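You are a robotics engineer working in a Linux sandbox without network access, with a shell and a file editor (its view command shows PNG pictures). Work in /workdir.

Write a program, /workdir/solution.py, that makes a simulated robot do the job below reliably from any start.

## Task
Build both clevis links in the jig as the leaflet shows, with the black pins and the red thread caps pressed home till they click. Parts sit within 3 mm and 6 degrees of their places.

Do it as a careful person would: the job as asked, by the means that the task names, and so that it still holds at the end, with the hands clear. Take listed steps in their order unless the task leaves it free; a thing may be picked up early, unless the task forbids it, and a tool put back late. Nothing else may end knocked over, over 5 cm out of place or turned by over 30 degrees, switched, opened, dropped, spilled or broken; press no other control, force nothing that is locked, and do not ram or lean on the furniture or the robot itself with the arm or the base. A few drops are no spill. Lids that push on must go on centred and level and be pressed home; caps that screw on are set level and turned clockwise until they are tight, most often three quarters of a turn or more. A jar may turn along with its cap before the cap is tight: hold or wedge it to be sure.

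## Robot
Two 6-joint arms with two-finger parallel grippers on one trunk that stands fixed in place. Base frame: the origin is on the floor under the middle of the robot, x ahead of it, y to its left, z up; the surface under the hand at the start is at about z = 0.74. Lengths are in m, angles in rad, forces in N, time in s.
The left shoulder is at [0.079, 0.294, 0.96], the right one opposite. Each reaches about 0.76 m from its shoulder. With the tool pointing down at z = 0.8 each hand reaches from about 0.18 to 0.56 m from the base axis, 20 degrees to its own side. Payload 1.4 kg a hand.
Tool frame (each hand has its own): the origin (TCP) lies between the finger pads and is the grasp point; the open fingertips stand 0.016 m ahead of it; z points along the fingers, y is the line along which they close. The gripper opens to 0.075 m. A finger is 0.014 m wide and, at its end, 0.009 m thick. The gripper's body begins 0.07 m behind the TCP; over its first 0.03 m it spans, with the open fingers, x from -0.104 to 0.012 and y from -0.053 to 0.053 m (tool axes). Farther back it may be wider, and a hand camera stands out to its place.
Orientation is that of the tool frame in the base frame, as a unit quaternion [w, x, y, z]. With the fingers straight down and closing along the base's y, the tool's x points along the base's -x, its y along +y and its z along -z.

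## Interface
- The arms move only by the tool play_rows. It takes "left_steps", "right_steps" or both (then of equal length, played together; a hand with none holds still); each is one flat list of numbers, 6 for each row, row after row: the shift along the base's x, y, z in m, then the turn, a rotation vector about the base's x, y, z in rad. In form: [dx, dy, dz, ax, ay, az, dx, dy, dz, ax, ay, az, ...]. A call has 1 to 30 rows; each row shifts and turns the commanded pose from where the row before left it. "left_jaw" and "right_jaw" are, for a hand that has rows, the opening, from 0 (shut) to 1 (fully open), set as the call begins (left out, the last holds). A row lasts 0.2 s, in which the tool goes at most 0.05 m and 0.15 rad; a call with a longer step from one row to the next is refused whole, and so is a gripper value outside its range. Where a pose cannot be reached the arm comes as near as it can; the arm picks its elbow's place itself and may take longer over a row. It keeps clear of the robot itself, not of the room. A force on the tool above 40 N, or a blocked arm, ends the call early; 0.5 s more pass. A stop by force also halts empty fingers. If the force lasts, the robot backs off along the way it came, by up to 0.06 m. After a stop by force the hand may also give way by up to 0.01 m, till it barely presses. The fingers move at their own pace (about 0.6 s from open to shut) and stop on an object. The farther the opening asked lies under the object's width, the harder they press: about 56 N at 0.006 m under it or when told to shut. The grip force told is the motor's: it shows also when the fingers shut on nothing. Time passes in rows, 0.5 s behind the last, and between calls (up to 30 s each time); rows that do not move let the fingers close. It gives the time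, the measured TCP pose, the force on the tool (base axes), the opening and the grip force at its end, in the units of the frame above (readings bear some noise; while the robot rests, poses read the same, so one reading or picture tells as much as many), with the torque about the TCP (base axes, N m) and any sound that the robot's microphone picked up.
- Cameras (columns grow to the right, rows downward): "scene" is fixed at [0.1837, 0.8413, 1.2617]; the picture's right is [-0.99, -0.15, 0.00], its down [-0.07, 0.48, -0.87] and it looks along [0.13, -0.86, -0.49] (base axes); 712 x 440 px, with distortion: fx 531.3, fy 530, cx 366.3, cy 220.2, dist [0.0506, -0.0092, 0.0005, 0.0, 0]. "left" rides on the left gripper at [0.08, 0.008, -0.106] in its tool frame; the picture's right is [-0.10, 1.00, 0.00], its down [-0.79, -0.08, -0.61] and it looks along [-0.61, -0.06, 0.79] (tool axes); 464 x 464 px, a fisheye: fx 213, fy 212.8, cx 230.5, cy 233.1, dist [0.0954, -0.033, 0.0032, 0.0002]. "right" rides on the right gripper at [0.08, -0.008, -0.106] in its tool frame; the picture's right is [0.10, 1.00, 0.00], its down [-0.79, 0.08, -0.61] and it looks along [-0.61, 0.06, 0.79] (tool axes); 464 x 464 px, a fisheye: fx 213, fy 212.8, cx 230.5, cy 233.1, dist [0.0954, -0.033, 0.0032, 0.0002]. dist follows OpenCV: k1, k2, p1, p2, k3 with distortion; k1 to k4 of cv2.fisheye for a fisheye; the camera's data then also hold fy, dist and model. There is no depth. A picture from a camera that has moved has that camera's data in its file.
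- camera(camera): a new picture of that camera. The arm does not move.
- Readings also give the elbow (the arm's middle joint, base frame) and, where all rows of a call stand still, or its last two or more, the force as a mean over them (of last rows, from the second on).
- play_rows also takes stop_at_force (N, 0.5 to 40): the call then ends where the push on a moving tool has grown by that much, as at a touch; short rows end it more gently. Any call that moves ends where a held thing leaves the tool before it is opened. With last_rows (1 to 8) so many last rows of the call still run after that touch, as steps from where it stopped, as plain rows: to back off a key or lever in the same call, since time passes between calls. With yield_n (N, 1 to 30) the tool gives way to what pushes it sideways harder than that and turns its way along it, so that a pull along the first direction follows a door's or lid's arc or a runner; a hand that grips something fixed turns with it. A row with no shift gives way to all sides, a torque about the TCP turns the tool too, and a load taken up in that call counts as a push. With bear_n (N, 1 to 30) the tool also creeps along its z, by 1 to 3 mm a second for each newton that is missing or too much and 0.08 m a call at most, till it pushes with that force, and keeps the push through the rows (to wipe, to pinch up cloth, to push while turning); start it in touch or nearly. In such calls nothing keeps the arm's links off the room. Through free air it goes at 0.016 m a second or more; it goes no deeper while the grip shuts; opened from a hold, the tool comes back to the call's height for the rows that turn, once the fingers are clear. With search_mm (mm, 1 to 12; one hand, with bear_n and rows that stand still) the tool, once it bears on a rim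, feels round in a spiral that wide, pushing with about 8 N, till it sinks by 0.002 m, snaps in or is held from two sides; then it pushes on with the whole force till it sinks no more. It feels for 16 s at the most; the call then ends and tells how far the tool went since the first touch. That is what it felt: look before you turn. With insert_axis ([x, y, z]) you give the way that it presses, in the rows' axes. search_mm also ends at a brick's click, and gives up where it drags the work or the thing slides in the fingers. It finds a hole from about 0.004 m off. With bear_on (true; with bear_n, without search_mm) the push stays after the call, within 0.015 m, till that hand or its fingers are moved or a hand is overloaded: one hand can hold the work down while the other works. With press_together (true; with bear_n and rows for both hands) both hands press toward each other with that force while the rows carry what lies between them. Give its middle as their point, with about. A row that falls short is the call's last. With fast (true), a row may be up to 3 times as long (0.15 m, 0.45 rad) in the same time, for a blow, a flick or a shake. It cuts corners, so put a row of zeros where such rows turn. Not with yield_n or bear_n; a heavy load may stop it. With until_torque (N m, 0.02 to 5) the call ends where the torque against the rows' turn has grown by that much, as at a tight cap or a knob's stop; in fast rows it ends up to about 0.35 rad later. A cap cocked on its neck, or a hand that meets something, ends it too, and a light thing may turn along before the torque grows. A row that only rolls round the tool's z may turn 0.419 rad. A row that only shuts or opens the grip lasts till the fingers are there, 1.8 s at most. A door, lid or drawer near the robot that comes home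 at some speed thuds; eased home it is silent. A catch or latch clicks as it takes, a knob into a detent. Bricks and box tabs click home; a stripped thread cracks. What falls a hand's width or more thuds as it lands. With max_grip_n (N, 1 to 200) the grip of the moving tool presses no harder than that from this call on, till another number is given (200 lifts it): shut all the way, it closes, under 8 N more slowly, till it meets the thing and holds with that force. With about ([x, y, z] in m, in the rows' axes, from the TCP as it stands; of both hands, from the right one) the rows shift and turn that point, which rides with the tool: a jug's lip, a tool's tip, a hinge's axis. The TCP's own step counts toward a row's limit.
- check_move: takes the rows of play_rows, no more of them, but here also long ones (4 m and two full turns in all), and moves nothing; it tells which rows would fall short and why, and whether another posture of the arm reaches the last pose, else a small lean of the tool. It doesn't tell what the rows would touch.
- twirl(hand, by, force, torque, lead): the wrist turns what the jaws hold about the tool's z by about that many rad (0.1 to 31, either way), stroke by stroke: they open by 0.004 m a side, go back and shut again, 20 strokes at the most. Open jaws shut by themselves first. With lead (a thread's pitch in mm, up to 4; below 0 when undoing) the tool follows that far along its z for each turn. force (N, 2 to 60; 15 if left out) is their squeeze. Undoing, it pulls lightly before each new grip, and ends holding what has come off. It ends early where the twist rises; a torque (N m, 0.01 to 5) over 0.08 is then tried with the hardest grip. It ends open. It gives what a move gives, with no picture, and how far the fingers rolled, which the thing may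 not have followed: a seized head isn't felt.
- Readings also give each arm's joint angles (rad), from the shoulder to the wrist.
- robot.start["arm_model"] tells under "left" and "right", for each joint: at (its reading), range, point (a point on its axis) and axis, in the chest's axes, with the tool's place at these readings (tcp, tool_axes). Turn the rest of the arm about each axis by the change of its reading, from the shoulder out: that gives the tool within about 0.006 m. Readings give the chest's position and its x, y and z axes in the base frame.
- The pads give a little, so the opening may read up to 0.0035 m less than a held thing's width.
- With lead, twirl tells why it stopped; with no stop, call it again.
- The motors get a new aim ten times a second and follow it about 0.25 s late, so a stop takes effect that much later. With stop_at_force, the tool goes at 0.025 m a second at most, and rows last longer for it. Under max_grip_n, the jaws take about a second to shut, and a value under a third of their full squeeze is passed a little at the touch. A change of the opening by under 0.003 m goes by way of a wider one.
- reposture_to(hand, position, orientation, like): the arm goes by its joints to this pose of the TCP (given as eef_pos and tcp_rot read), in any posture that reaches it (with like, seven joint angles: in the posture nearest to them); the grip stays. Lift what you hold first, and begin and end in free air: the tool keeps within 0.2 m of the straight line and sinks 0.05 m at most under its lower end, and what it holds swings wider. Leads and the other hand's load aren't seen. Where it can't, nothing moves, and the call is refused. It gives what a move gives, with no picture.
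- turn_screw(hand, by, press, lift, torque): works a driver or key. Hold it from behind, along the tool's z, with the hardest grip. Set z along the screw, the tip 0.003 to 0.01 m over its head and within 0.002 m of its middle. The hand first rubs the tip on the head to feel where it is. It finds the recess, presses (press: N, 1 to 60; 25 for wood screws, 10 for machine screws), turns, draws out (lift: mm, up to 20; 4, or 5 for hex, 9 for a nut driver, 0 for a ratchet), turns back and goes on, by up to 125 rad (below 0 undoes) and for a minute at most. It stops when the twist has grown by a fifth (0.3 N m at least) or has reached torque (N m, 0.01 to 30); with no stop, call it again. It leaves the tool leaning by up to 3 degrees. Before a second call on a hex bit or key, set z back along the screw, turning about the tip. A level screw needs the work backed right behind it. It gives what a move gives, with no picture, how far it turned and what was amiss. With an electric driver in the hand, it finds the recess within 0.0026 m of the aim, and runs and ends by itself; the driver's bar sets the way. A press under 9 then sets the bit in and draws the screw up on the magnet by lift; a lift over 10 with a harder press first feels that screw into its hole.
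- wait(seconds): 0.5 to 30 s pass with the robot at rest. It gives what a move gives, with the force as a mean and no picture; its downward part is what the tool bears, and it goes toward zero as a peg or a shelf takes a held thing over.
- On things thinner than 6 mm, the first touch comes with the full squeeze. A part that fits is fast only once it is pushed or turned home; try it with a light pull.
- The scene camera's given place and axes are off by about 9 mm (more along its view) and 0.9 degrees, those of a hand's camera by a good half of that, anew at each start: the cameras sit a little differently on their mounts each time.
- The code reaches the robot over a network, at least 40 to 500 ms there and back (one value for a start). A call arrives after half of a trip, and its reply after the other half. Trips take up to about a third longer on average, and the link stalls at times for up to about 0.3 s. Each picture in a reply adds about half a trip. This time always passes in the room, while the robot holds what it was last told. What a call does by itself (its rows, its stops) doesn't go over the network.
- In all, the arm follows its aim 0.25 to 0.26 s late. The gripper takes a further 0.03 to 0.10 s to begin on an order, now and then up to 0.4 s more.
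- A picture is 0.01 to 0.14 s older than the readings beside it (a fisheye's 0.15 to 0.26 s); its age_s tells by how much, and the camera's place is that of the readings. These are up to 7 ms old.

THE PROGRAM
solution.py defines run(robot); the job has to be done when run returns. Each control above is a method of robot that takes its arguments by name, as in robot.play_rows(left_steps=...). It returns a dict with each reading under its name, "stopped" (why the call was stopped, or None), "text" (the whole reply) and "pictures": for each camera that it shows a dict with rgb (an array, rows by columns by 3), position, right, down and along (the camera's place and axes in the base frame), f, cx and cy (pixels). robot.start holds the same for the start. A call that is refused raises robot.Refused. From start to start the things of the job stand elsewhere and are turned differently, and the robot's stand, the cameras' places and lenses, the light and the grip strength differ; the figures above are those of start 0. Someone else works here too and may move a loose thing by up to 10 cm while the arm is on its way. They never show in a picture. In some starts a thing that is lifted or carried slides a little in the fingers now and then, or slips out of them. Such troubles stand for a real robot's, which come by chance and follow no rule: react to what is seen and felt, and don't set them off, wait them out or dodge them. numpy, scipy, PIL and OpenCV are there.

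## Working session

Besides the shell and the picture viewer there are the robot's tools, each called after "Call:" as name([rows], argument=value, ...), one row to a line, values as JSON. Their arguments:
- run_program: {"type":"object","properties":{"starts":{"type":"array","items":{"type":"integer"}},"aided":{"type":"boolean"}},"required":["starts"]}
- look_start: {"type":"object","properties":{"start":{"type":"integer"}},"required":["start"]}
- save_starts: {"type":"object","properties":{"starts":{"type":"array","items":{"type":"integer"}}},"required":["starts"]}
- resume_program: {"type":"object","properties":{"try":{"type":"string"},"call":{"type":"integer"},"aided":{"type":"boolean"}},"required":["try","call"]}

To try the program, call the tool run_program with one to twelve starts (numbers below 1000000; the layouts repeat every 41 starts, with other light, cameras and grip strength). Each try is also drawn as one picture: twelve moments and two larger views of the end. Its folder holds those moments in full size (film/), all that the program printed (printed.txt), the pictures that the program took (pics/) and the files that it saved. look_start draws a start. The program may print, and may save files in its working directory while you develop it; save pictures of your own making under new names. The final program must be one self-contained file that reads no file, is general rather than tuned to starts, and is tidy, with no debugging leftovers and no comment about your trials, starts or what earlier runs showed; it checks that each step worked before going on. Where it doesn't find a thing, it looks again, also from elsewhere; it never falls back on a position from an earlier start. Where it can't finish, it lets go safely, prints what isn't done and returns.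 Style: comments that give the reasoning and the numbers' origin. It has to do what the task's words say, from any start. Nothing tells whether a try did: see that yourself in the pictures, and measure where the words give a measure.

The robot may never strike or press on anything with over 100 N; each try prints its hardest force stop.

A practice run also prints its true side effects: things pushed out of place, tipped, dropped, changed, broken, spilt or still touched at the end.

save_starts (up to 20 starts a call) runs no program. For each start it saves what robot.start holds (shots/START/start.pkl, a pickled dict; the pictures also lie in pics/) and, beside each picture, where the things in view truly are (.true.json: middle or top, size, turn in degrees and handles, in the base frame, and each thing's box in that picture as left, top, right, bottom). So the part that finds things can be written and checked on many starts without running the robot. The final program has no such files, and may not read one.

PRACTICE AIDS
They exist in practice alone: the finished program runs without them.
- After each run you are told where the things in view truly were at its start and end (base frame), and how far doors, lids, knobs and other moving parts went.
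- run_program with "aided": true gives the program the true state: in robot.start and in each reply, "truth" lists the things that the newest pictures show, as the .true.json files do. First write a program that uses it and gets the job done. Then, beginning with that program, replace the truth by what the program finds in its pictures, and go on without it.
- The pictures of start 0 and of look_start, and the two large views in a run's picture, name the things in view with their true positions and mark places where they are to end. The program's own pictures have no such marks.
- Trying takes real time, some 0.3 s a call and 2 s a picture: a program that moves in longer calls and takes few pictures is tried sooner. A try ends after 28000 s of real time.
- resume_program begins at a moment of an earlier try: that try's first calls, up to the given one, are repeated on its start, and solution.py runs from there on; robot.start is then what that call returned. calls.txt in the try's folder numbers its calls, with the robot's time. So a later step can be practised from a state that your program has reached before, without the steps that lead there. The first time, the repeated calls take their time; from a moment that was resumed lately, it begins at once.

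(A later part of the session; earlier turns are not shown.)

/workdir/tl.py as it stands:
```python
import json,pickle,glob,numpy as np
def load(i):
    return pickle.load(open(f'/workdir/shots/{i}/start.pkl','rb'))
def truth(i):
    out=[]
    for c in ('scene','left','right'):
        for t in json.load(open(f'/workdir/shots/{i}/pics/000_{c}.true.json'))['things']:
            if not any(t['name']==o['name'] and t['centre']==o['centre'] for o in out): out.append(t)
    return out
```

View /workdir/v/a.png

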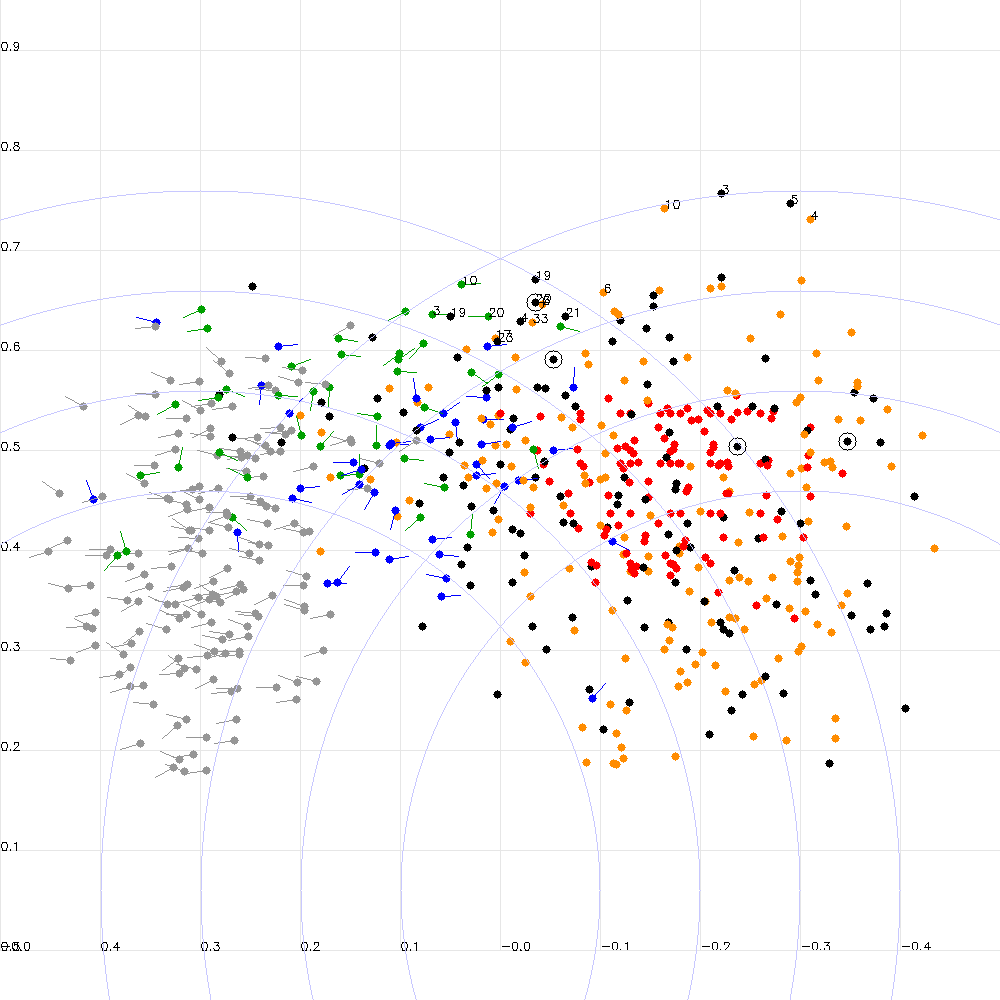

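View /workdir/v/b.png

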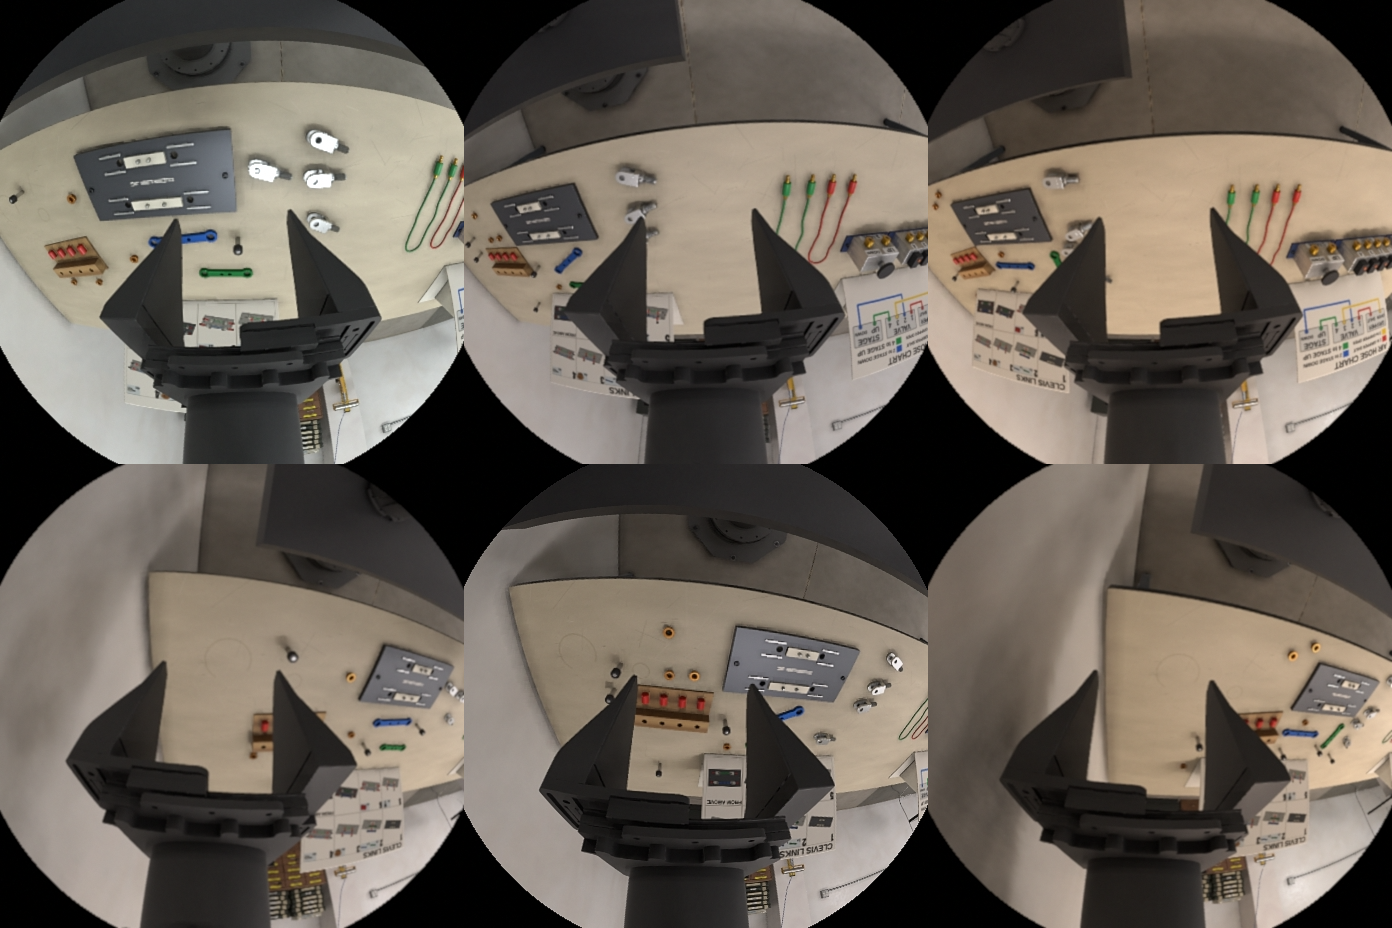

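```bash
cd /workdir && mkdir -p src exp
cat > exp/base0.py <<'EOF'
import numpy as np, pickle, time, cv2
from scipy.spatial.transform import Rotation as Rot
def q2R(q): return Rot.from_quat([q[1],q[2],q[3],q[0]]).as_matrix()
DOWN=np.diag([-1.,1,-1])
def Rz(a): return Rot.from_rotvec([0,0,a]).as_matrix()
def Ry(a): return Rot.from_rotvec([0,a,0]).as_matrix()
def Rx(a): return Rot.from_rotvec([a,0,0]).as_matrix()
def ori(yaw=0,tilt=0,roll=0): return Rz(np.radians(yaw))@Ry(-np.radians(tilt))@Rx(np.radians(roll))@DOWN
class B:
    def __init__(s,robot):
        s.r=robot; s.last=robot.start; s.log=[]
        s.cmd={h:(np.array(s.last[h+'_eef_pos']),q2R(s.last[h+'_tcp_rot'])) for h in('left','right')}
    def pose(s,h): return np.array(s.last[h+'_eef_pos']),q2R(s.last[h+'_tcp_rot'])
    def rec(s,tag,r):
        s.last=r
        d={k:v for k,v in r.items() if k!='pictures'}
        d['tag']=tag; d['cmd']=dict(s.cmd); d['npics']=list(r.get('pictures',{}).keys())
        s.log.append(d); return d
    def move(s,h,p,R=None,jaw=None,step=.03,still=0,**kw):
        p0,R0=s.cmd[h]; R=R0 if R is None else R; p=np.array(p,float)
        rv=Rot.from_matrix(R@R0.T).as_rotvec()
        n=int(max(1,np.ceil(np.linalg.norm(p-p0)/step),np.ceil(np.linalg.norm(rv)/.12)))
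        rows=[np.r_[(p-p0)/n,rv/n]]*n+[np.zeros(6)]*still
        s.cmd[h]=(p,R)
        for i in range(0,len(rows),30):
            a={h+'_steps':[float(x) for x in np.concatenate(rows[i:i+30])]}
            if jaw is not None: a[h+'_jaw']=jaw
            t=time.time(); r=s.r.play_rows(**a,**kw); d=s.rec('move_'+h,r); d['wall']=time.time()-t
            if r['stopped']: print('STOP',r['stopped']); break
        return r
    def pic(s,c,tag=''):
        t=time.time(); r=s.r.camera(camera=c); 
        d=s.rec('pic_'+c+'_'+tag,{**s.last,**r}); d['pic']=dict(r['pictures'][c]); d['cam']=c; d['wall']=time.time()-t; d['keys']=list(r.keys())
        return d
    def save(s): pickle.dump(s.log,open('log.pkl','wb'))
EOF
cat > exp/e1.py <<'EOF'
def run(robot):
    b=B(robot)
    try:
        r=b.move('left',[.35,.10,.90],ori(0),still=2)
        print(r['text']); print(r.keys(), type(r), type(r['pictures']), r['pictures'].keys())
        d=b.pic('left','a'); print(d['keys'],d['text'])
        b.move('left',[.40,.05,.83],ori(0),still=2); b.pic('left','b')
        b.move('left',[.40,.05,.80],ori(0,-20),still=2); b.pic('left','c')
        b.move('left',[.46,.05,.82],ori(0,-30),still=2); b.pic('left','d')
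        b.move('left',[.36,.26,.82],ori(0,0),still=2); b.pic('left','e')
        b.move('left',[.36,.28,.79],ori(0,0),still=2); b.pic('left','f')
        b.move('left',[.45,.2,.90],ori(0,0),still=2)
        b.move('left',[.62,.2,.95],ori(0,30),still=2); b.pic('left','g')
        b.move('left',[.66,.1,.92],ori(-10,35),still=2); b.pic('left','h')
        b.move('left',[.4,.3,.96],ori(0,0),still=2)
        b.move('right',[.48,-.28,.90],ori(0,0),still=2); b.pic('right','i')
        b.move('right',[.50,-.28,.80],ori(0,10),still=2); b.pic('right','j')
        b.move('right',[.50,-.28,.90],ori(0,10),still=2)
        b.move('right',[.64,-.1,.92],ori(15,35),still=2); b.pic('right','k')
        b.move('right',[.36,-.19,.90],ori(0,0),still=2)
        b.move('right',[.36,-.19,.775],ori(0,20),still=2); b.pic('right','l')
        b.move('right',[.36,-.19,.9],ori(0,0),jaw=0,still=4); b.pic('right','m')
    finally:
        b.save()
EOF
cat exp/base0.py exp/e1.py > solution.py
```

```text
(no output)
```

Call:
run_program(starts=[1], aided=true)

```text
start 1: the program ran to its end; ended at 48 s after 30 calls; force stops 0; side effects: none; picture: runs/005_start1/film.png
truly, at the start (base frame, m): blue link bar middle [0.475, 0.024, 0.745], turned -85.0 degrees; bronze bush middle [0.612, -0.25, 0.745], turned -166.0 degrees; steel clevis fork middle [0.299, 0.286, 0.752], turned 72.0 degrees; bronze bush middle [0.525, -0.101, 0.745], turned -157.0 degrees; steel clevis fork middle [0.356, 0.288, 0.752], turned 93.0 degrees; green link bar middle [0.579, 0.103, 0.745], turned -93.0 degrees; bronze bush middle [0.618, -0.351, 0.745], turned -81.0 degrees; steel clevis fork middle [0.344, 0.196, 0.752], turned 72.0 degrees; bronze bush middle [0.359, -0.189,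 0.745], turned 129.0 degrees; steel clevis fork middle [0.451, 0.301, 0.752], turned 66.0 degrees; black lock pin middle [0.563, -0.037, 0.761], turned -90.0 degrees; red thread cap middle [0.484, -0.228, 0.754], turned -83.0 degrees; black lock pin middle [0.482, 0.136, 0.761], turned 117.0 degrees; red thread cap middle [0.49, -0.268, 0.754], turned -83.0 degrees; black lock pin middle [0.609, -0.112, 0.761], turned -37.0 degrees; red thread cap middle [0.495, -0.308, 0.754], turned -83.0 degrees
truly, at the end (base frame, m): blue link bar middle [0.475, 0.024, 0.745], turned -85.0 degrees; bronze bush middle [0.612, -0.25, 0.745], turned -166.0 degrees; steel clevis fork middle [0.299, 0.286, 0.752], turned 71.0 degrees; bronze bush middle [0.525, -0.101, 0.745], turned -157.0 degrees; steel clevis fork middle [0.356, 0.288, 0.752], turned 93.0 degrees; green link bar middle [0.579, 0.103, 0.745], turned -93.0 degrees; bronze bush middle [0.618, -0.351, 0.745], turned -81.0 degrees; steel clevis fork middle [0.344, 0.196, 0.752], turned 72.0 degrees; bronze bush middle [0.359, -0.189, 0.745], turned 129.0 degrees; steel clevis fork middle [0.451, 0.301, 0.752], turned 66.0 degrees; black lock pin middle [0.563, -0.037, 0.761], turned -90.0 degrees; red thread cap middle [0.484, -0.228, 0.754], turned -83.0 degrees; black lock pin middle [0.482, 0.136, 0.761], turned 117.0 degrees; red thread cap middle [0.49, -0.268, 0.754], turned -83.0 degrees; black lock pin middle [0.609, -0.112, 0.761], turned -37.0 degrees; red thread cap middle [0.495, -0.308, 0.754], turned -83.0 degrees
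time: 2.0
left_eef_pos: [0.3492, 0.1019, 0.8988]
left_tcp_rot: [-0.001, -0.001, 1.0, 0.002]
left_force: [-1.2, 0.7, 0.3]
left_mean force: [-3.53, 2.27, -0.69]
left_moment: [0.0, 0.04, 0.01]
left_gripper_width: 0.0752
left_grasp_force: 0.0
left_joint angles: [0.538, 0.482, 0.0, 1.548, 1.115, 1.573, 0.538]
left_elbow: [0.1823, 0.2276, 1.1943]
right_eef_pos: [0.2555, -0.4696, 0.9872]
right_tcp_rot: [-0.001, 0.0, 1.0, -0.005]
right_force: [0.3, -0.9, 0.0]
right_mean force: [0.1, 0.16, 0.07]
right_moment: [0.02, 0.01, 0.04]
right_gripper_width: 0.0747
right_grasp_force: 0.0
right_joint angles: [-0.611, 0.075, 0.0, 1.719, 1.342, 1.581, -0.611]
right_elbow: [0.0904, -0.3255, 1.222]
left joints allow a turn about the tool's z of: [2.618, -1.571]
chest position: [0.0002, -0.0001, 0.96]
chest axes: [[1.0, 0.0, 0.0], [0.0, 1.0, 0.0], [0.0, 0.0, 1.0]]
dict_keys(['stopped', 'text', 'time', 'left_eef_pos', 'left_tcp_rot', 'left_force', 'left_mean force', 'left_moment', 'left_gripper_width', 'left_grasp_force', 'left_joint angles', 'left_elbow', 'right_eef_pos', 'right_tcp_rot', 'right_force', 'right_mean force', 'right_moment', 'right_gripper_width', 'right_grasp_force', 'right_joint angles', 'right_elbow', "left joints allow a turn about the tool's z of", 'chest position', 'chest axes', 'truth', 'pictures']) <class 'dict'> <class 'dict'> dict_keys([])
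['stopped', 'text', 'taken', 'truth', 'pictures'] taken
```

```bash
cd /workdir && ls runs/005_start1 runs/005_start1/pics | head -60; head -8 runs/005_start1/calls.txt | cut -c1-300; cat >> tl.py <<'EOF'
import cv2
def sheet(ims,cols,out='/workdir/v/a.png',scale=1,labels=None):
    ims=[cv2.resize(i,None,fx=scale,fy=scale,interpolation=cv2.INTER_CUBIC) if scale!=1 else i.copy() for i in ims]
    H=max(i.shape[0] for i in ims);W=max(i.shape[1] for i in ims)
    ims=[cv2.copyMakeBorder(i,0,H-i.shape[0],0,W-i.shape[1],cv2.BORDER_CONSTANT) for i in ims]
    if labels is not None:
        for i,l in zip(ims,labels): cv2.putText(i,str(l),(3,14),0,.5,(255,255,0),1)
    while len(ims)%cols: ims.append(np.zeros_like(ims[0]))
    cv2.imwrite(out,np.vstack([np.hstack(ims[i:i+cols]) for i in range(0,len(ims),cols)])[:,:,::-1])
def runlog(n):
    return pickle.load(open(glob.glob(f'/workdir/runs/{n:03d}_*/**/log.pkl',recursive=True)[0],'rb'))
EOF
python3 -c "
from tl import *
L=runlog(5)
for d in L:
    if d['tag'].startswith('move'):
        h=d['tag'][5:]; print(d['tag'],d['time'],round(d['wall'],2),np.round((np.array(d[h+'_eef_pos'])-d['cmd'][h][0])*1000,1),d[h+'_force'],d[h+'_joint angles'])
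    else: print(d['tag'],round(d['wall'],2),d['pic']['age_s'])
P=[d for d in L if 'pic' in d]
sheet([d['pic']['rgb'] for d in P[:12]],4,labels=[d['tag'] for d in P])
for i in range(8):
    p=load(i)['pictures']['left']; print(p['f'],p['fy'],p['cx'],p['cy'],p['dist'])
"
```

```text
runs/005_start1:
calls.txt
film
film.png
log.pkl
pics
printed.txt
solution.py

runs/005_start1/pics:
000_left.json
000_left.png
000_right.json
000_right.png
000_scene.json
000_scene.png
002_left.json
002_left.png
004_left.json
004_left.png
007_left.json
007_left.png
009_left.json
009_left.png
011_left.json
011_left.png
014_left.json
014_left.png
018_left.json
018_left.png
020_left.json
020_left.png
024_right.json
024_right.png
027_right.json
027_right.png
030_right.json
030_right.png
035_right.json
035_right.png
037_right.json
037_right.png
1 2.0 s play_rows
2 2.3 s camera
3 4.6 s play_rows
4 4.9 s camera
5 7.0 s play_rows
6 7.4 s camera
7 8.6 s play_rows
8 9.0 s camera
move_left 2.0 1.03 [-0.8  1.9 -1.2] [-1.2, 0.7, 0.3] [0.538, 0.482, 0.0, 1.548, 1.115, 1.573, 0.538]
pic_left_a 1.38 0.188
move_left 4.6 1.13 [-1.3  0.9  0.1] [-1.8, 1.4, 0.8] [0.578, 0.827, 0.0, 1.258, 1.059, 1.573, 0.579]
pic_left_b 1.34 0.185
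move_left 7.0 1.05 [-1.3  0.   1.6] [-2.3, 0.8, 0.5] [0.52, 1.271, 0.0, 0.634, 1.534, 1.401, 0.494]
pic_left_c 1.82 0.178
move_left 8.6 0.69 [-61.3   0.  -18.4] [-1.3, 0.9, -0.9] [0.52, 1.271, 0.0, 0.634, 1.534, 1.401, 0.494]
pic_left_d 1.18 0.162
move_left 12.0 1.55 [-62.5   0.8 -21.3] [-0.1, -0.5, -1.2] [0.155, 0.159, 0.0, 2.433, 0.372, 1.6, 0.157]
pic_left_e 1.42 0.187
move_left 14.3 1.32 [-62.2   0.6 -19.1] [-0.1, -0.4, 0.6] [0.08, 0.25, 0.0, 2.482, 0.227, 1.59, 0.082]
pic_left_f 1.33 0.193
move_left 17.3 1.5 [-62.1   3.3 -19.9] [-1.8, 1.2, -0.6] [0.276, 0.325, 0.0, 1.834, 0.808, 1.618, 0.272]
move_left 19.8 1.23 [-62.4   0.1 -19.4] [0.7, 0.2, 0.5] [0.23, 0.473, 0.0, 1.548, 0.424, 1.714, 0.178]
pic_left_g 1.84 0.185
move_left 22.4 1.13 [-62.2   1.6 -19.5] [-2.3, 1.2, -0.2] [0.384, 0.702, 0.0, 1.353, 0.307, 1.717, 0.15]
pic_left_h 1.23 0.178
move_left 26.6 1.84 [-60.9   0.6 -23.5] [1.0, 0.0, -0.4] [-0.003, 0.044, 0.0, 1.939, 0.983, 1.567, -0.005]
move_right 30.1 2.34 [2.4 0.7 2.6] [-2.6, -0.4, 0.5] [0.044, 0.822, 0.0, 0.974, 1.34, 1.569, 0.044]
pic_right_i 1.29 0.236
move_right 32.7 1.12 [ 1.8 -0.6  1.6] [-0.3, -0.3, 0.9] [0.042, 0.803, 0.0, 1.405, 0.754, 1.578, 0.04]
pic_right_j 1.59 0.225
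move_right 35.4 1.1 [-2.4 -0.7 -4.7] [0.1, 0.2, -0.7] [0.044, 0.703, 0.0, 1.194, 1.079, 1.578, 0.04]
move_right 37.8 1.32 [-10.  -15.7   9.9] [-6.4, -1.2, -0.2] [0.318, 1.131, 0.0, 0.358, 1.047, 1.607, 0.072]
pic_right_k 1.38 0.218
move_right 41.7 1.93 [-10.  -12.3   1.1] [2.8, 1.1, 1.6] [0.283, 0.349, 0.0, 1.733, 1.082, 1.569, 0.295]
move_right 43.9 1.13 [-12.9 -14.5  -0.1] [-0.5, 0.7, 1.2] [0.333, 0.337, 0.0, 2.339, 0.164, 1.679, 0.339]
pic_right_l 1.62 0.242
move_right 47.1 1.5 [-13.4 -14.8  -1. ] [-2.0, 0.8, 0.0] [0.279, 0.344, 0.0, 1.749, 1.079, 1.573, 0.298]
pic_right_m 1.29 0.237
213.0 212.8 230.5 233.1 [ 0.0954 -0.033   0.0032  0.0002]
213.0 212.8 230.5 233.1 [ 0.0954 -0.033   0.0032  0.0002]
213.0 212.8 230.5 233.1 [ 0.0954 -0.033   0.0032  0.0002]
213.0 212.8 230.5 233.1 [ 0.0954 -0.033   0.0032  0.0002]
213.0 212.8 230.5 233.1 [ 0.0954 -0.033   0.0032  0.0002]
213.0 212.8 230.5 233.1 [ 0.0954 -0.033   0.0032  0.0002]
213.0 212.8 230.5 233.1 [ 0.0954 -0.033   0.0032  0.0002]
213.0 212.8 230.5 233.1 [ 0.0954 -0.033   0.0032  0.0002]
```

View /workdir/v/a.png

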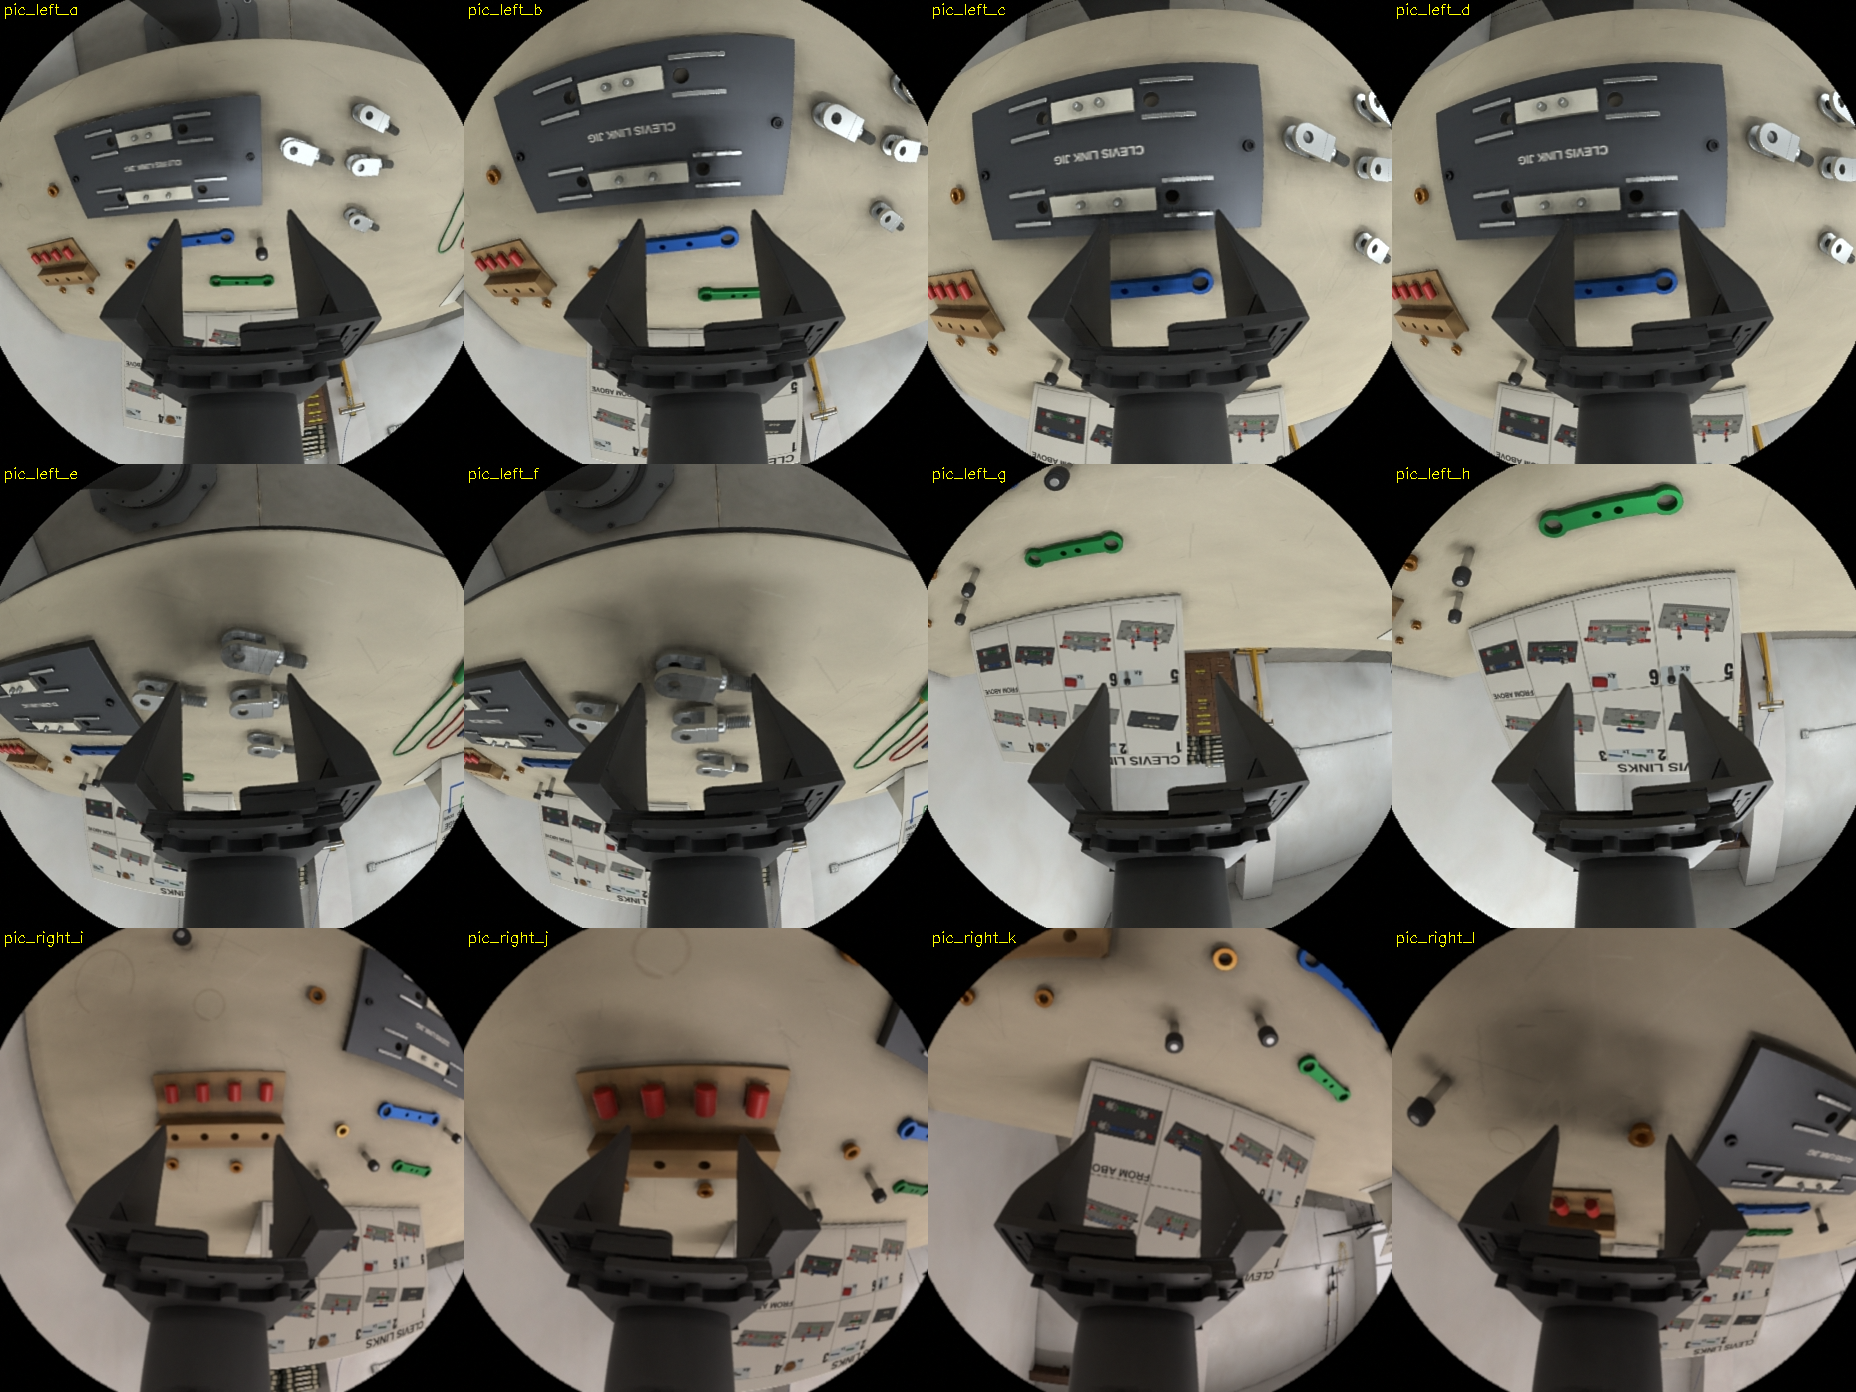

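```bash
cd /workdir && python3 -c "
from tl import *
L=runlog(5)
P={d['tag'].split('_')[-1]:d['pic']['rgb'] for d in L if 'pic' in d}
def c(k,x,y,w=160,h=110): return P[k][y:y+h,x:x+w]
sheet([c('b',110,30),c('b',130,125),c('f',170,175),c('j',110,125),c('h',170,120),c('l',170,160),c('k',220,10),c('h',140,0),c('l',0,120)],3,scale=4)
"
```

```text
(no output)
```

View /workdir/v/a.png

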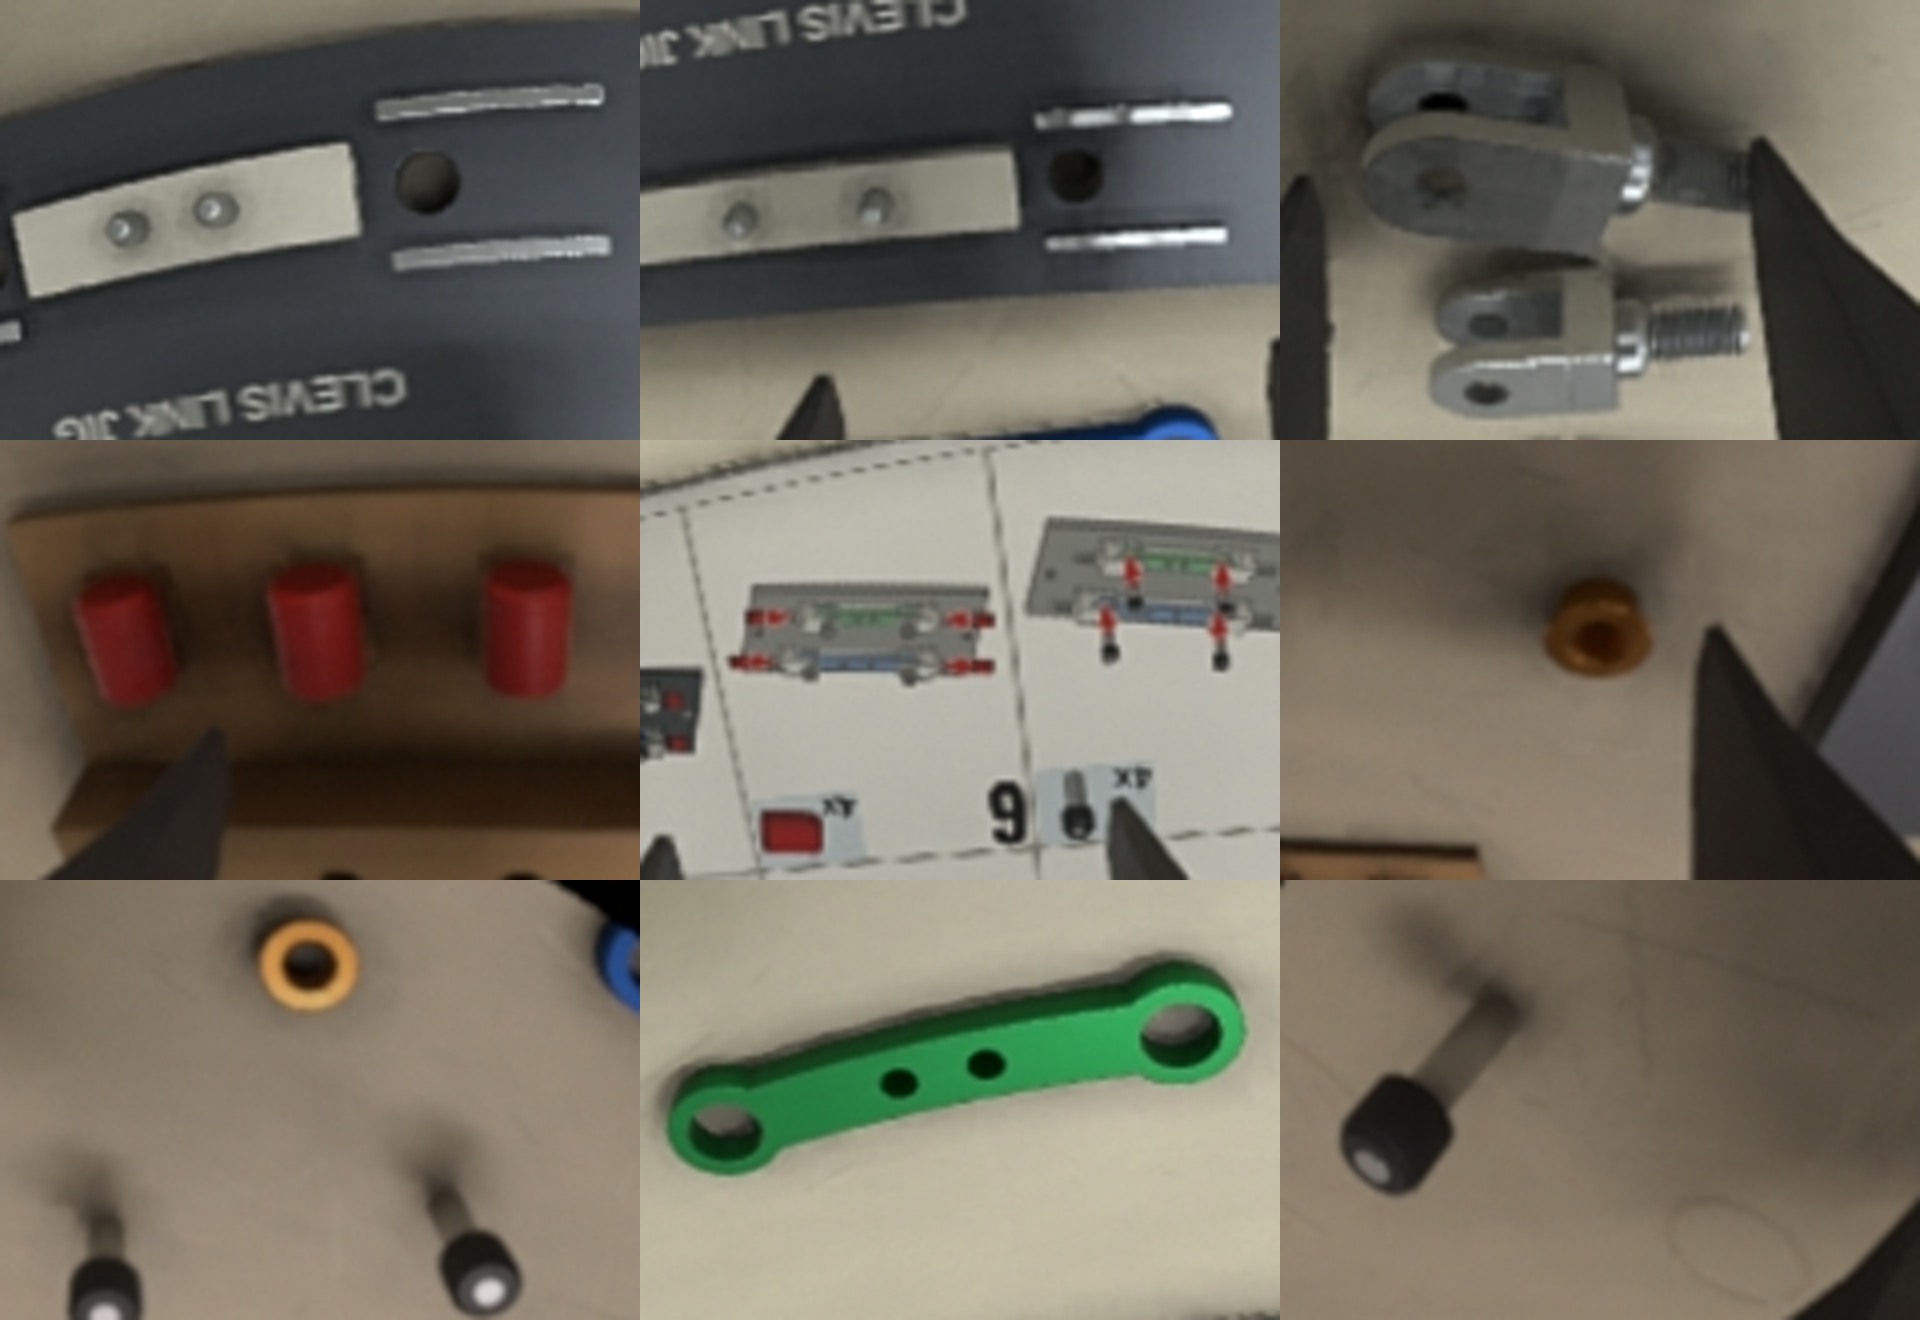

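```bash
cd /workdir && python3 -c "
from tl import *
np.set_printoptions(precision=4,suppress=True,linewidth=150)
for i in (0,1,3):
  for h in ('left','right'):
    m=load(i)['arm_model'][h]; P=np.array(m['point']);A=np.array(m['axis']);q=np.array(m['at']);T=np.array(m['tool_axes']);tcp=np.array(m['tcp'])
    sg=-1 if h=='left' else 1
    hd=sg*q[0]; e=np.array([np.cos(hd),np.sin(hd),0]); n=np.array([-e[1],e[0],0])
    loc=lambda p:np.array([(p-P[0])@e,(p-P[0])@n,p[2]])
    L=np.array([loc(p) for p in P]); 
    u=L[3]-L[1];f=L[4]-L[3];w=L[5]-L[4]
    a6=np.array([A[5]@e,A[5]@n,A[5][2]])
    # wrist centre
    t=np.linalg.lstsq(np.c_[A[5],-A[6]],P[6]-P[5],rcond=None)[0];W=P[5]+t[0]*A[5];Wl=loc(W);w=Wl-L[4]
    print(i,h,'sh',L[1],'u',np.hypot(u[0],u[2]),np.arctan2(u[0],u[2])-q[1],'f',np.hypot(f[0],f[2]),np.arctan2(f[0],f[2])-q[1]-q[3],'w',np.linalg.norm(w),w[1],np.arctan2(w[0],w[2])-q[1]-q[3]-q[4],'a6',np.arctan2(a6[0],a6[2])-q[1]-q[3]-q[4], T@(tcp-W), T@A[6], T@n, q[5:])
L=runlog(5)
for d in L:
    if d['tag'].startswith('move'): print([l for l in d['text'].split('\n') if not l.startswith(('left_','right_','chest','time'))])
" | cut -c1-330
```

```text
0 left sh [ 0.02   -0.0001  0.    ] u 0.2639878276826888 0.00030023054380526326 f 0.2521749211687254 -0.24019967902744344 w 0.07403167853896521 8.939346626925373e-05 -0.000631650811699247 a6 -1.5708936427565818 [0.044  0.     0.1662] [-0. -0. -1.] [-0.2882  0.9576 -0.0052] [1.5656 0.2925]
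0 right sh [0.02   0.0001 0.    ] u 0.26400374954688566 -0.00014585602650796226 f 0.2522701921091442 -0.24008558255367674 w 0.07402291996030923 -1.4909580499804912e-05 0.0006216724049241673 a6 -4.712466530554012 [0.0439 0.     0.1662] [0.     0.     1.0001] [0.5629 0.8265 0.0059] [1.5649 0.5979]
1 left sh [0.02 0.   0.  ] u 0.2639711034875264 0.00012263826072714257 f 0.2522461081761322 -0.24040842536393292 w 0.07402513509856233 2.4873111523008602e-05 -6.283656802637963 a6 -1.5708136411855387 [0.044  0.0001 0.1662] [-0. -0. -1.] [-0.4822  0.8761 -0.0044] [1.5664 0.5032]
1 right sh [0.02   0.0001 0.    ] u 0.2640502603354652 1.602666879929604e-06 f 0.25220768968425256 -0.23978428283159192 w 0.07391058678470007 -1.5076229069558678e-05 -0.0010067631559618206 a6 -4.712446474921628 [ 0.044  -0.      0.1663] [0.     0.     0.9999] [-0.5739  0.8188 -0.0094] [ 1.5802 -0.6114]
3 left sh [ 0.02   -0.0001  0.    ] u 0.2640075376361435 -0.0001400738743810026 f 0.2522296735779671 -0.24045436815440158 w 0.0740462664463421 7.429136077948255e-05 -0.00030318054485545254 a6 -1.571063814943391 [ 0.044  -0.0001  0.1663] [ 0.  0. -1.] [0.4609 0.8874 0.0114] [ 1.5821 -0.4791]
3 right sh [0.02 0.   0.  ] u 0.2639929124139984 -0.00016483656312435424 f 0.2522408696867388 -0.2401417339080405 w 0.0739356211977369 -4.2478145101423e-05 0.000717724918104734 a6 -4.712416272900312 [0.044  0.     0.1663] [-0.  0.  1.] [0.4473 0.8944 0.0039] [1.567  0.4637]
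["left joints allow a turn about the tool's z of: [2.618, -1.571]"]
["left joints allow a turn about the tool's z of: [2.793, -1.396]"]
["left joints allow a turn about the tool's z of: [0.0, -1.571]"]
['left hand out of reach, approached as far as the arm can: row 1 (row 1: joint 4 at its end (1 is at the shoulder); short by 0.023 m and 0.07 rad)', "left joints allow a turn about the tool's z of: [0.0, -1.571]"]
["left joints allow a turn about the tool's z of: [2.269, -1.92]"]
["left joints allow a turn about the tool's z of: [2.269, -2.094]"]
["left joints allow a turn about the tool's z of: [2.443, -1.745]"]
["left joints allow a turn about the tool's z of: [2.269, -1.92]"]
["left joints allow a turn about the tool's z of: [2.269, -1.92]"]
["left joints allow a turn about the tool's z of: [2.094, -2.094]"]
["right joints allow a turn about the tool's z of: [2.094, -2.094]"]
["right joints allow a turn about the tool's z of: [2.094, -2.094]"]
["right joints allow a turn about the tool's z of: [2.094, -2.094]"]
["right hand out of reach, approached as far as the arm can: row 8 (row 8: the arm can't take that pose from this posture; short by 0.02 m and 0.035 rad)", "right joints allow a turn about the tool's z of: [1.92, -2.094]"]
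["right joints allow a turn about the tool's z of: [1.745, -2.443]"]
["right joints allow a turn about the tool's z of: [1.745, -2.443]"]
["right joints allow a turn about the tool's z of: [1.745, -2.443]"]
```

```bash
cd /workdir && cat > exp/kin.py <<'EOF'
import numpy as np
from scipy.spatial.transform import Rotation as Rot
DOWN=np.diag([-1.,1,-1])
SIDE={'left':-1.0,'right':1.0}
QLO=np.array([-2.583,-1.536,0.035,-1.536,0.035,-2.059]);QHI=np.array([3.019,2.059,3.054,1.536,3.107,2.059])
def rot(axis,a):
    a=np.asarray(a,float);c,s=np.cos(a),np.sin(a);R=np.zeros(a.shape+(3,3));i,j=(axis+1)%3,(axis+2)%3
    R[...,axis,axis]=1;R[...,i,i]=c;R[...,j,j]=c;R[...,j,i]=s;R[...,i,j]=-s
    return R
def fk(h,q):
    sg=SIDE[h];hd=sg*q[0];a=[q[1],q[1]+q[2]-.2402,q[1]+q[2]+q[3]]
    r=.02+np.dot([.264,.2522,.074],np.sin(a));z=.96+np.dot([.264,.2522,.074],np.cos(a))
    R=rot(2,hd)@rot(1,a[2]-np.pi)@rot(0,-sg*(q[4]-np.pi/2))@DOWN@rot(2,sg*q[5])
    return np.array([.06+r*np.cos(hd),-sg*.3+r*np.sin(hd),z])+R@[.044,0,.1663],R
def ik(h,p,R):
    sg=SIDE[h];W=p-R@np.array([.044,0,.1663])-[.06,-sg*.3,.96]
    hd=np.arctan2(W[...,1],W[...,0]);M=rot(2,-hd)@R;z=M[...,2]
    phi=np.arctan2(z[...,0],z[...,2])%(2*np.pi);roll=np.arcsin(np.clip(z[...,1],-1,1))
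    N=np.swapaxes(rot(1,phi-np.pi)@rot(0,roll)@DOWN,-1,-2)@M
    r=np.hypot(W[...,0],W[...,1])-.02-.074*np.sin(phi);v=W[...,2]-.074*np.cos(phi)
    c=(r*r+v*v-.264**2-.2522**2)/(2*.264*.2522);bend=np.arccos(np.clip(c,-1,1))
    q2=np.arctan2(r,v)-np.arctan2(.2522*np.sin(bend),.264+.2522*np.cos(bend));q4=bend+.2402
    q=np.stack([sg*hd,q2,q4,phi-q2-q4,np.pi/2-sg*roll,sg*np.arctan2(N[...,1,0],N[...,0,0])],-1)
    m=np.minimum(q-QLO,QHI-q).min(-1)
    return q,np.minimum(m,np.where(c>1,1-c,bend)-.2)
def ori(yaw=0,tilt=0,roll=0): return rot(2,np.radians(yaw))@rot(1,-np.radians(tilt))@rot(0,np.radians(roll))@DOWN
EOF
python3 -c "
import sys;sys.path.insert(0,'exp')
from kin import *
from tl import *
np.set_printoptions(precision=3,suppress=True,linewidth=170)
L=runlog(5)
for d in L[::5]:
  for h in ('left','right'):
    q=np.delete(d[h+'_joint angles'],2);p,R=fk(h,q);t=d[h+'_tcp_rot'];R2=Rot.from_quat(t[1:]+t[:1]).as_matrix()
    print((p-d[h+'_eef_pos'])*1000,np.degrees(Rot.from_matrix(R@R2.T).as_rotvec()),ik(h,p,R)[0]-q)
rs=np.arange(.1,.8,.005);P=np.c_[.06+rs,0*rs-.3,0*rs+.76]
print('max reach at z=.76; rows tilt, cols yaw')
ys=(0,20,40,60,80,90,100,110,120,130,140)
print('   ',ys)
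for t in (-30,-20,-10,0,10,20,30,40,50,60):
    o=[]
    for y in ys:
        q,m=ik('right',P,np.broadcast_to(ori(y,t),(len(P),3,3)));g=rs[m>.05]
        o.append('%.2f-%.2f'%(g.min(),g.max()) if len(g) else '    -    ')
    print('%3d'%t,*o)
"
```

```text
[-0.05  -0.268  0.111] [-0.021 -0.011 -0.115] [0. 0. 0. 0. 0. 0.]
[-0.248 -0.044  0.113] [-0.09  -0.042 -0.001] [ 0. -0.  0. -0.  0.  0.]
[-0.489  0.277 -0.048] [ 0.037  0.097 -0.035] [ 0. -0.  0. -0.  0. -0.]
[-0.248 -0.044  0.113] [-0.09  -0.042 -0.001] [ 0. -0.  0. -0.  0.  0.]
[-0.177 -0.062 -0.217] [ 0.019  0.039 -0.013] [-0.  0.  0. -0.  0. -0.]
[-0.248 -0.044  0.113] [-0.09  -0.042 -0.001] [ 0. -0.  0. -0.  0.  0.]
[-0.243  0.31  -0.756] [ 0.031  0.083 -0.004] [ 0. -0. -0. -0.  0.  0.]
[-0.248 -0.044  0.113] [-0.09  -0.042 -0.001] [ 0. -0.  0. -0.  0.  0.]
[-0.254 -0.275 -0.212] [-0.06   0.151 -0.024] [-0.  0.  0.  0.  0. -0.]
[-0.027 -0.273 -0.05 ] [ 0.014  0.029 -0.036] [-0. -0.  0.  0.  0. -0.]
[-0.154 -0.375 -0.212] [-0.06   0.151 -0.024] [-0.  0.  0.  0.  0. -0.]
[-0.02   0.261  0.198] [-0.038 -0.    -0.001] [ 0.  0. -0.  0.  0.  0.]
max reach at z=.76; rows tilt, cols yaw
    (0, 20, 40, 60, 80, 90, 100, 110, 120, 130, 140)
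-30 0.10-0.35 0.10-0.36 0.10-0.38 0.10-0.43 0.10-0.48 0.10-0.51 0.10-0.54 0.10-0.57 0.10-0.60 0.10-0.37 0.20-0.24
-20 0.10-0.40 0.10-0.41 0.10-0.43 0.10-0.46 0.10-0.50 0.10-0.52 0.10-0.54 0.10-0.56 0.12-0.58 0.16-0.32 0.19-0.20
-10 0.10-0.45 0.10-0.45 0.10-0.46 0.10-0.48 0.10-0.51 0.10-0.52 0.10-0.54 0.11-0.55 0.13-0.57 0.15-0.25     -    
  0 0.10-0.49 0.10-0.49 0.10-0.50 0.10-0.51 0.10-0.52 0.10-0.53 0.11-0.54 0.12-0.54 0.13-0.47 0.14-0.16     -    
 10 0.11-0.53 0.11-0.53 0.11-0.53 0.11-0.53 0.11-0.53 0.11-0.53 0.11-0.53 0.11-0.53 0.11-0.14     -         -    
 20 0.15-0.57 0.15-0.57 0.14-0.56 0.13-0.55 0.11-0.54 0.11-0.53 0.10-0.52 0.22-0.51     -         -         -    
 30 0.20-0.61 0.19-0.61 0.17-0.59 0.14-0.57 0.10-0.54 0.12-0.53 0.20-0.51     -         -         -         -    
 40 0.24-0.65 0.23-0.65 0.20-0.62 0.13-0.59 0.14-0.54 0.21-0.52 0.41-0.49     -         -         -         -    
 50 0.28-0.69 0.26-0.68 0.22-0.65 0.14-0.60 0.22-0.54 0.33-0.51     -         -         -         -         -    
 60 0.33-0.72 0.29-0.71 0.23-0.68 0.18-0.62 0.31-0.53     -         -         -         -         -         -    
```

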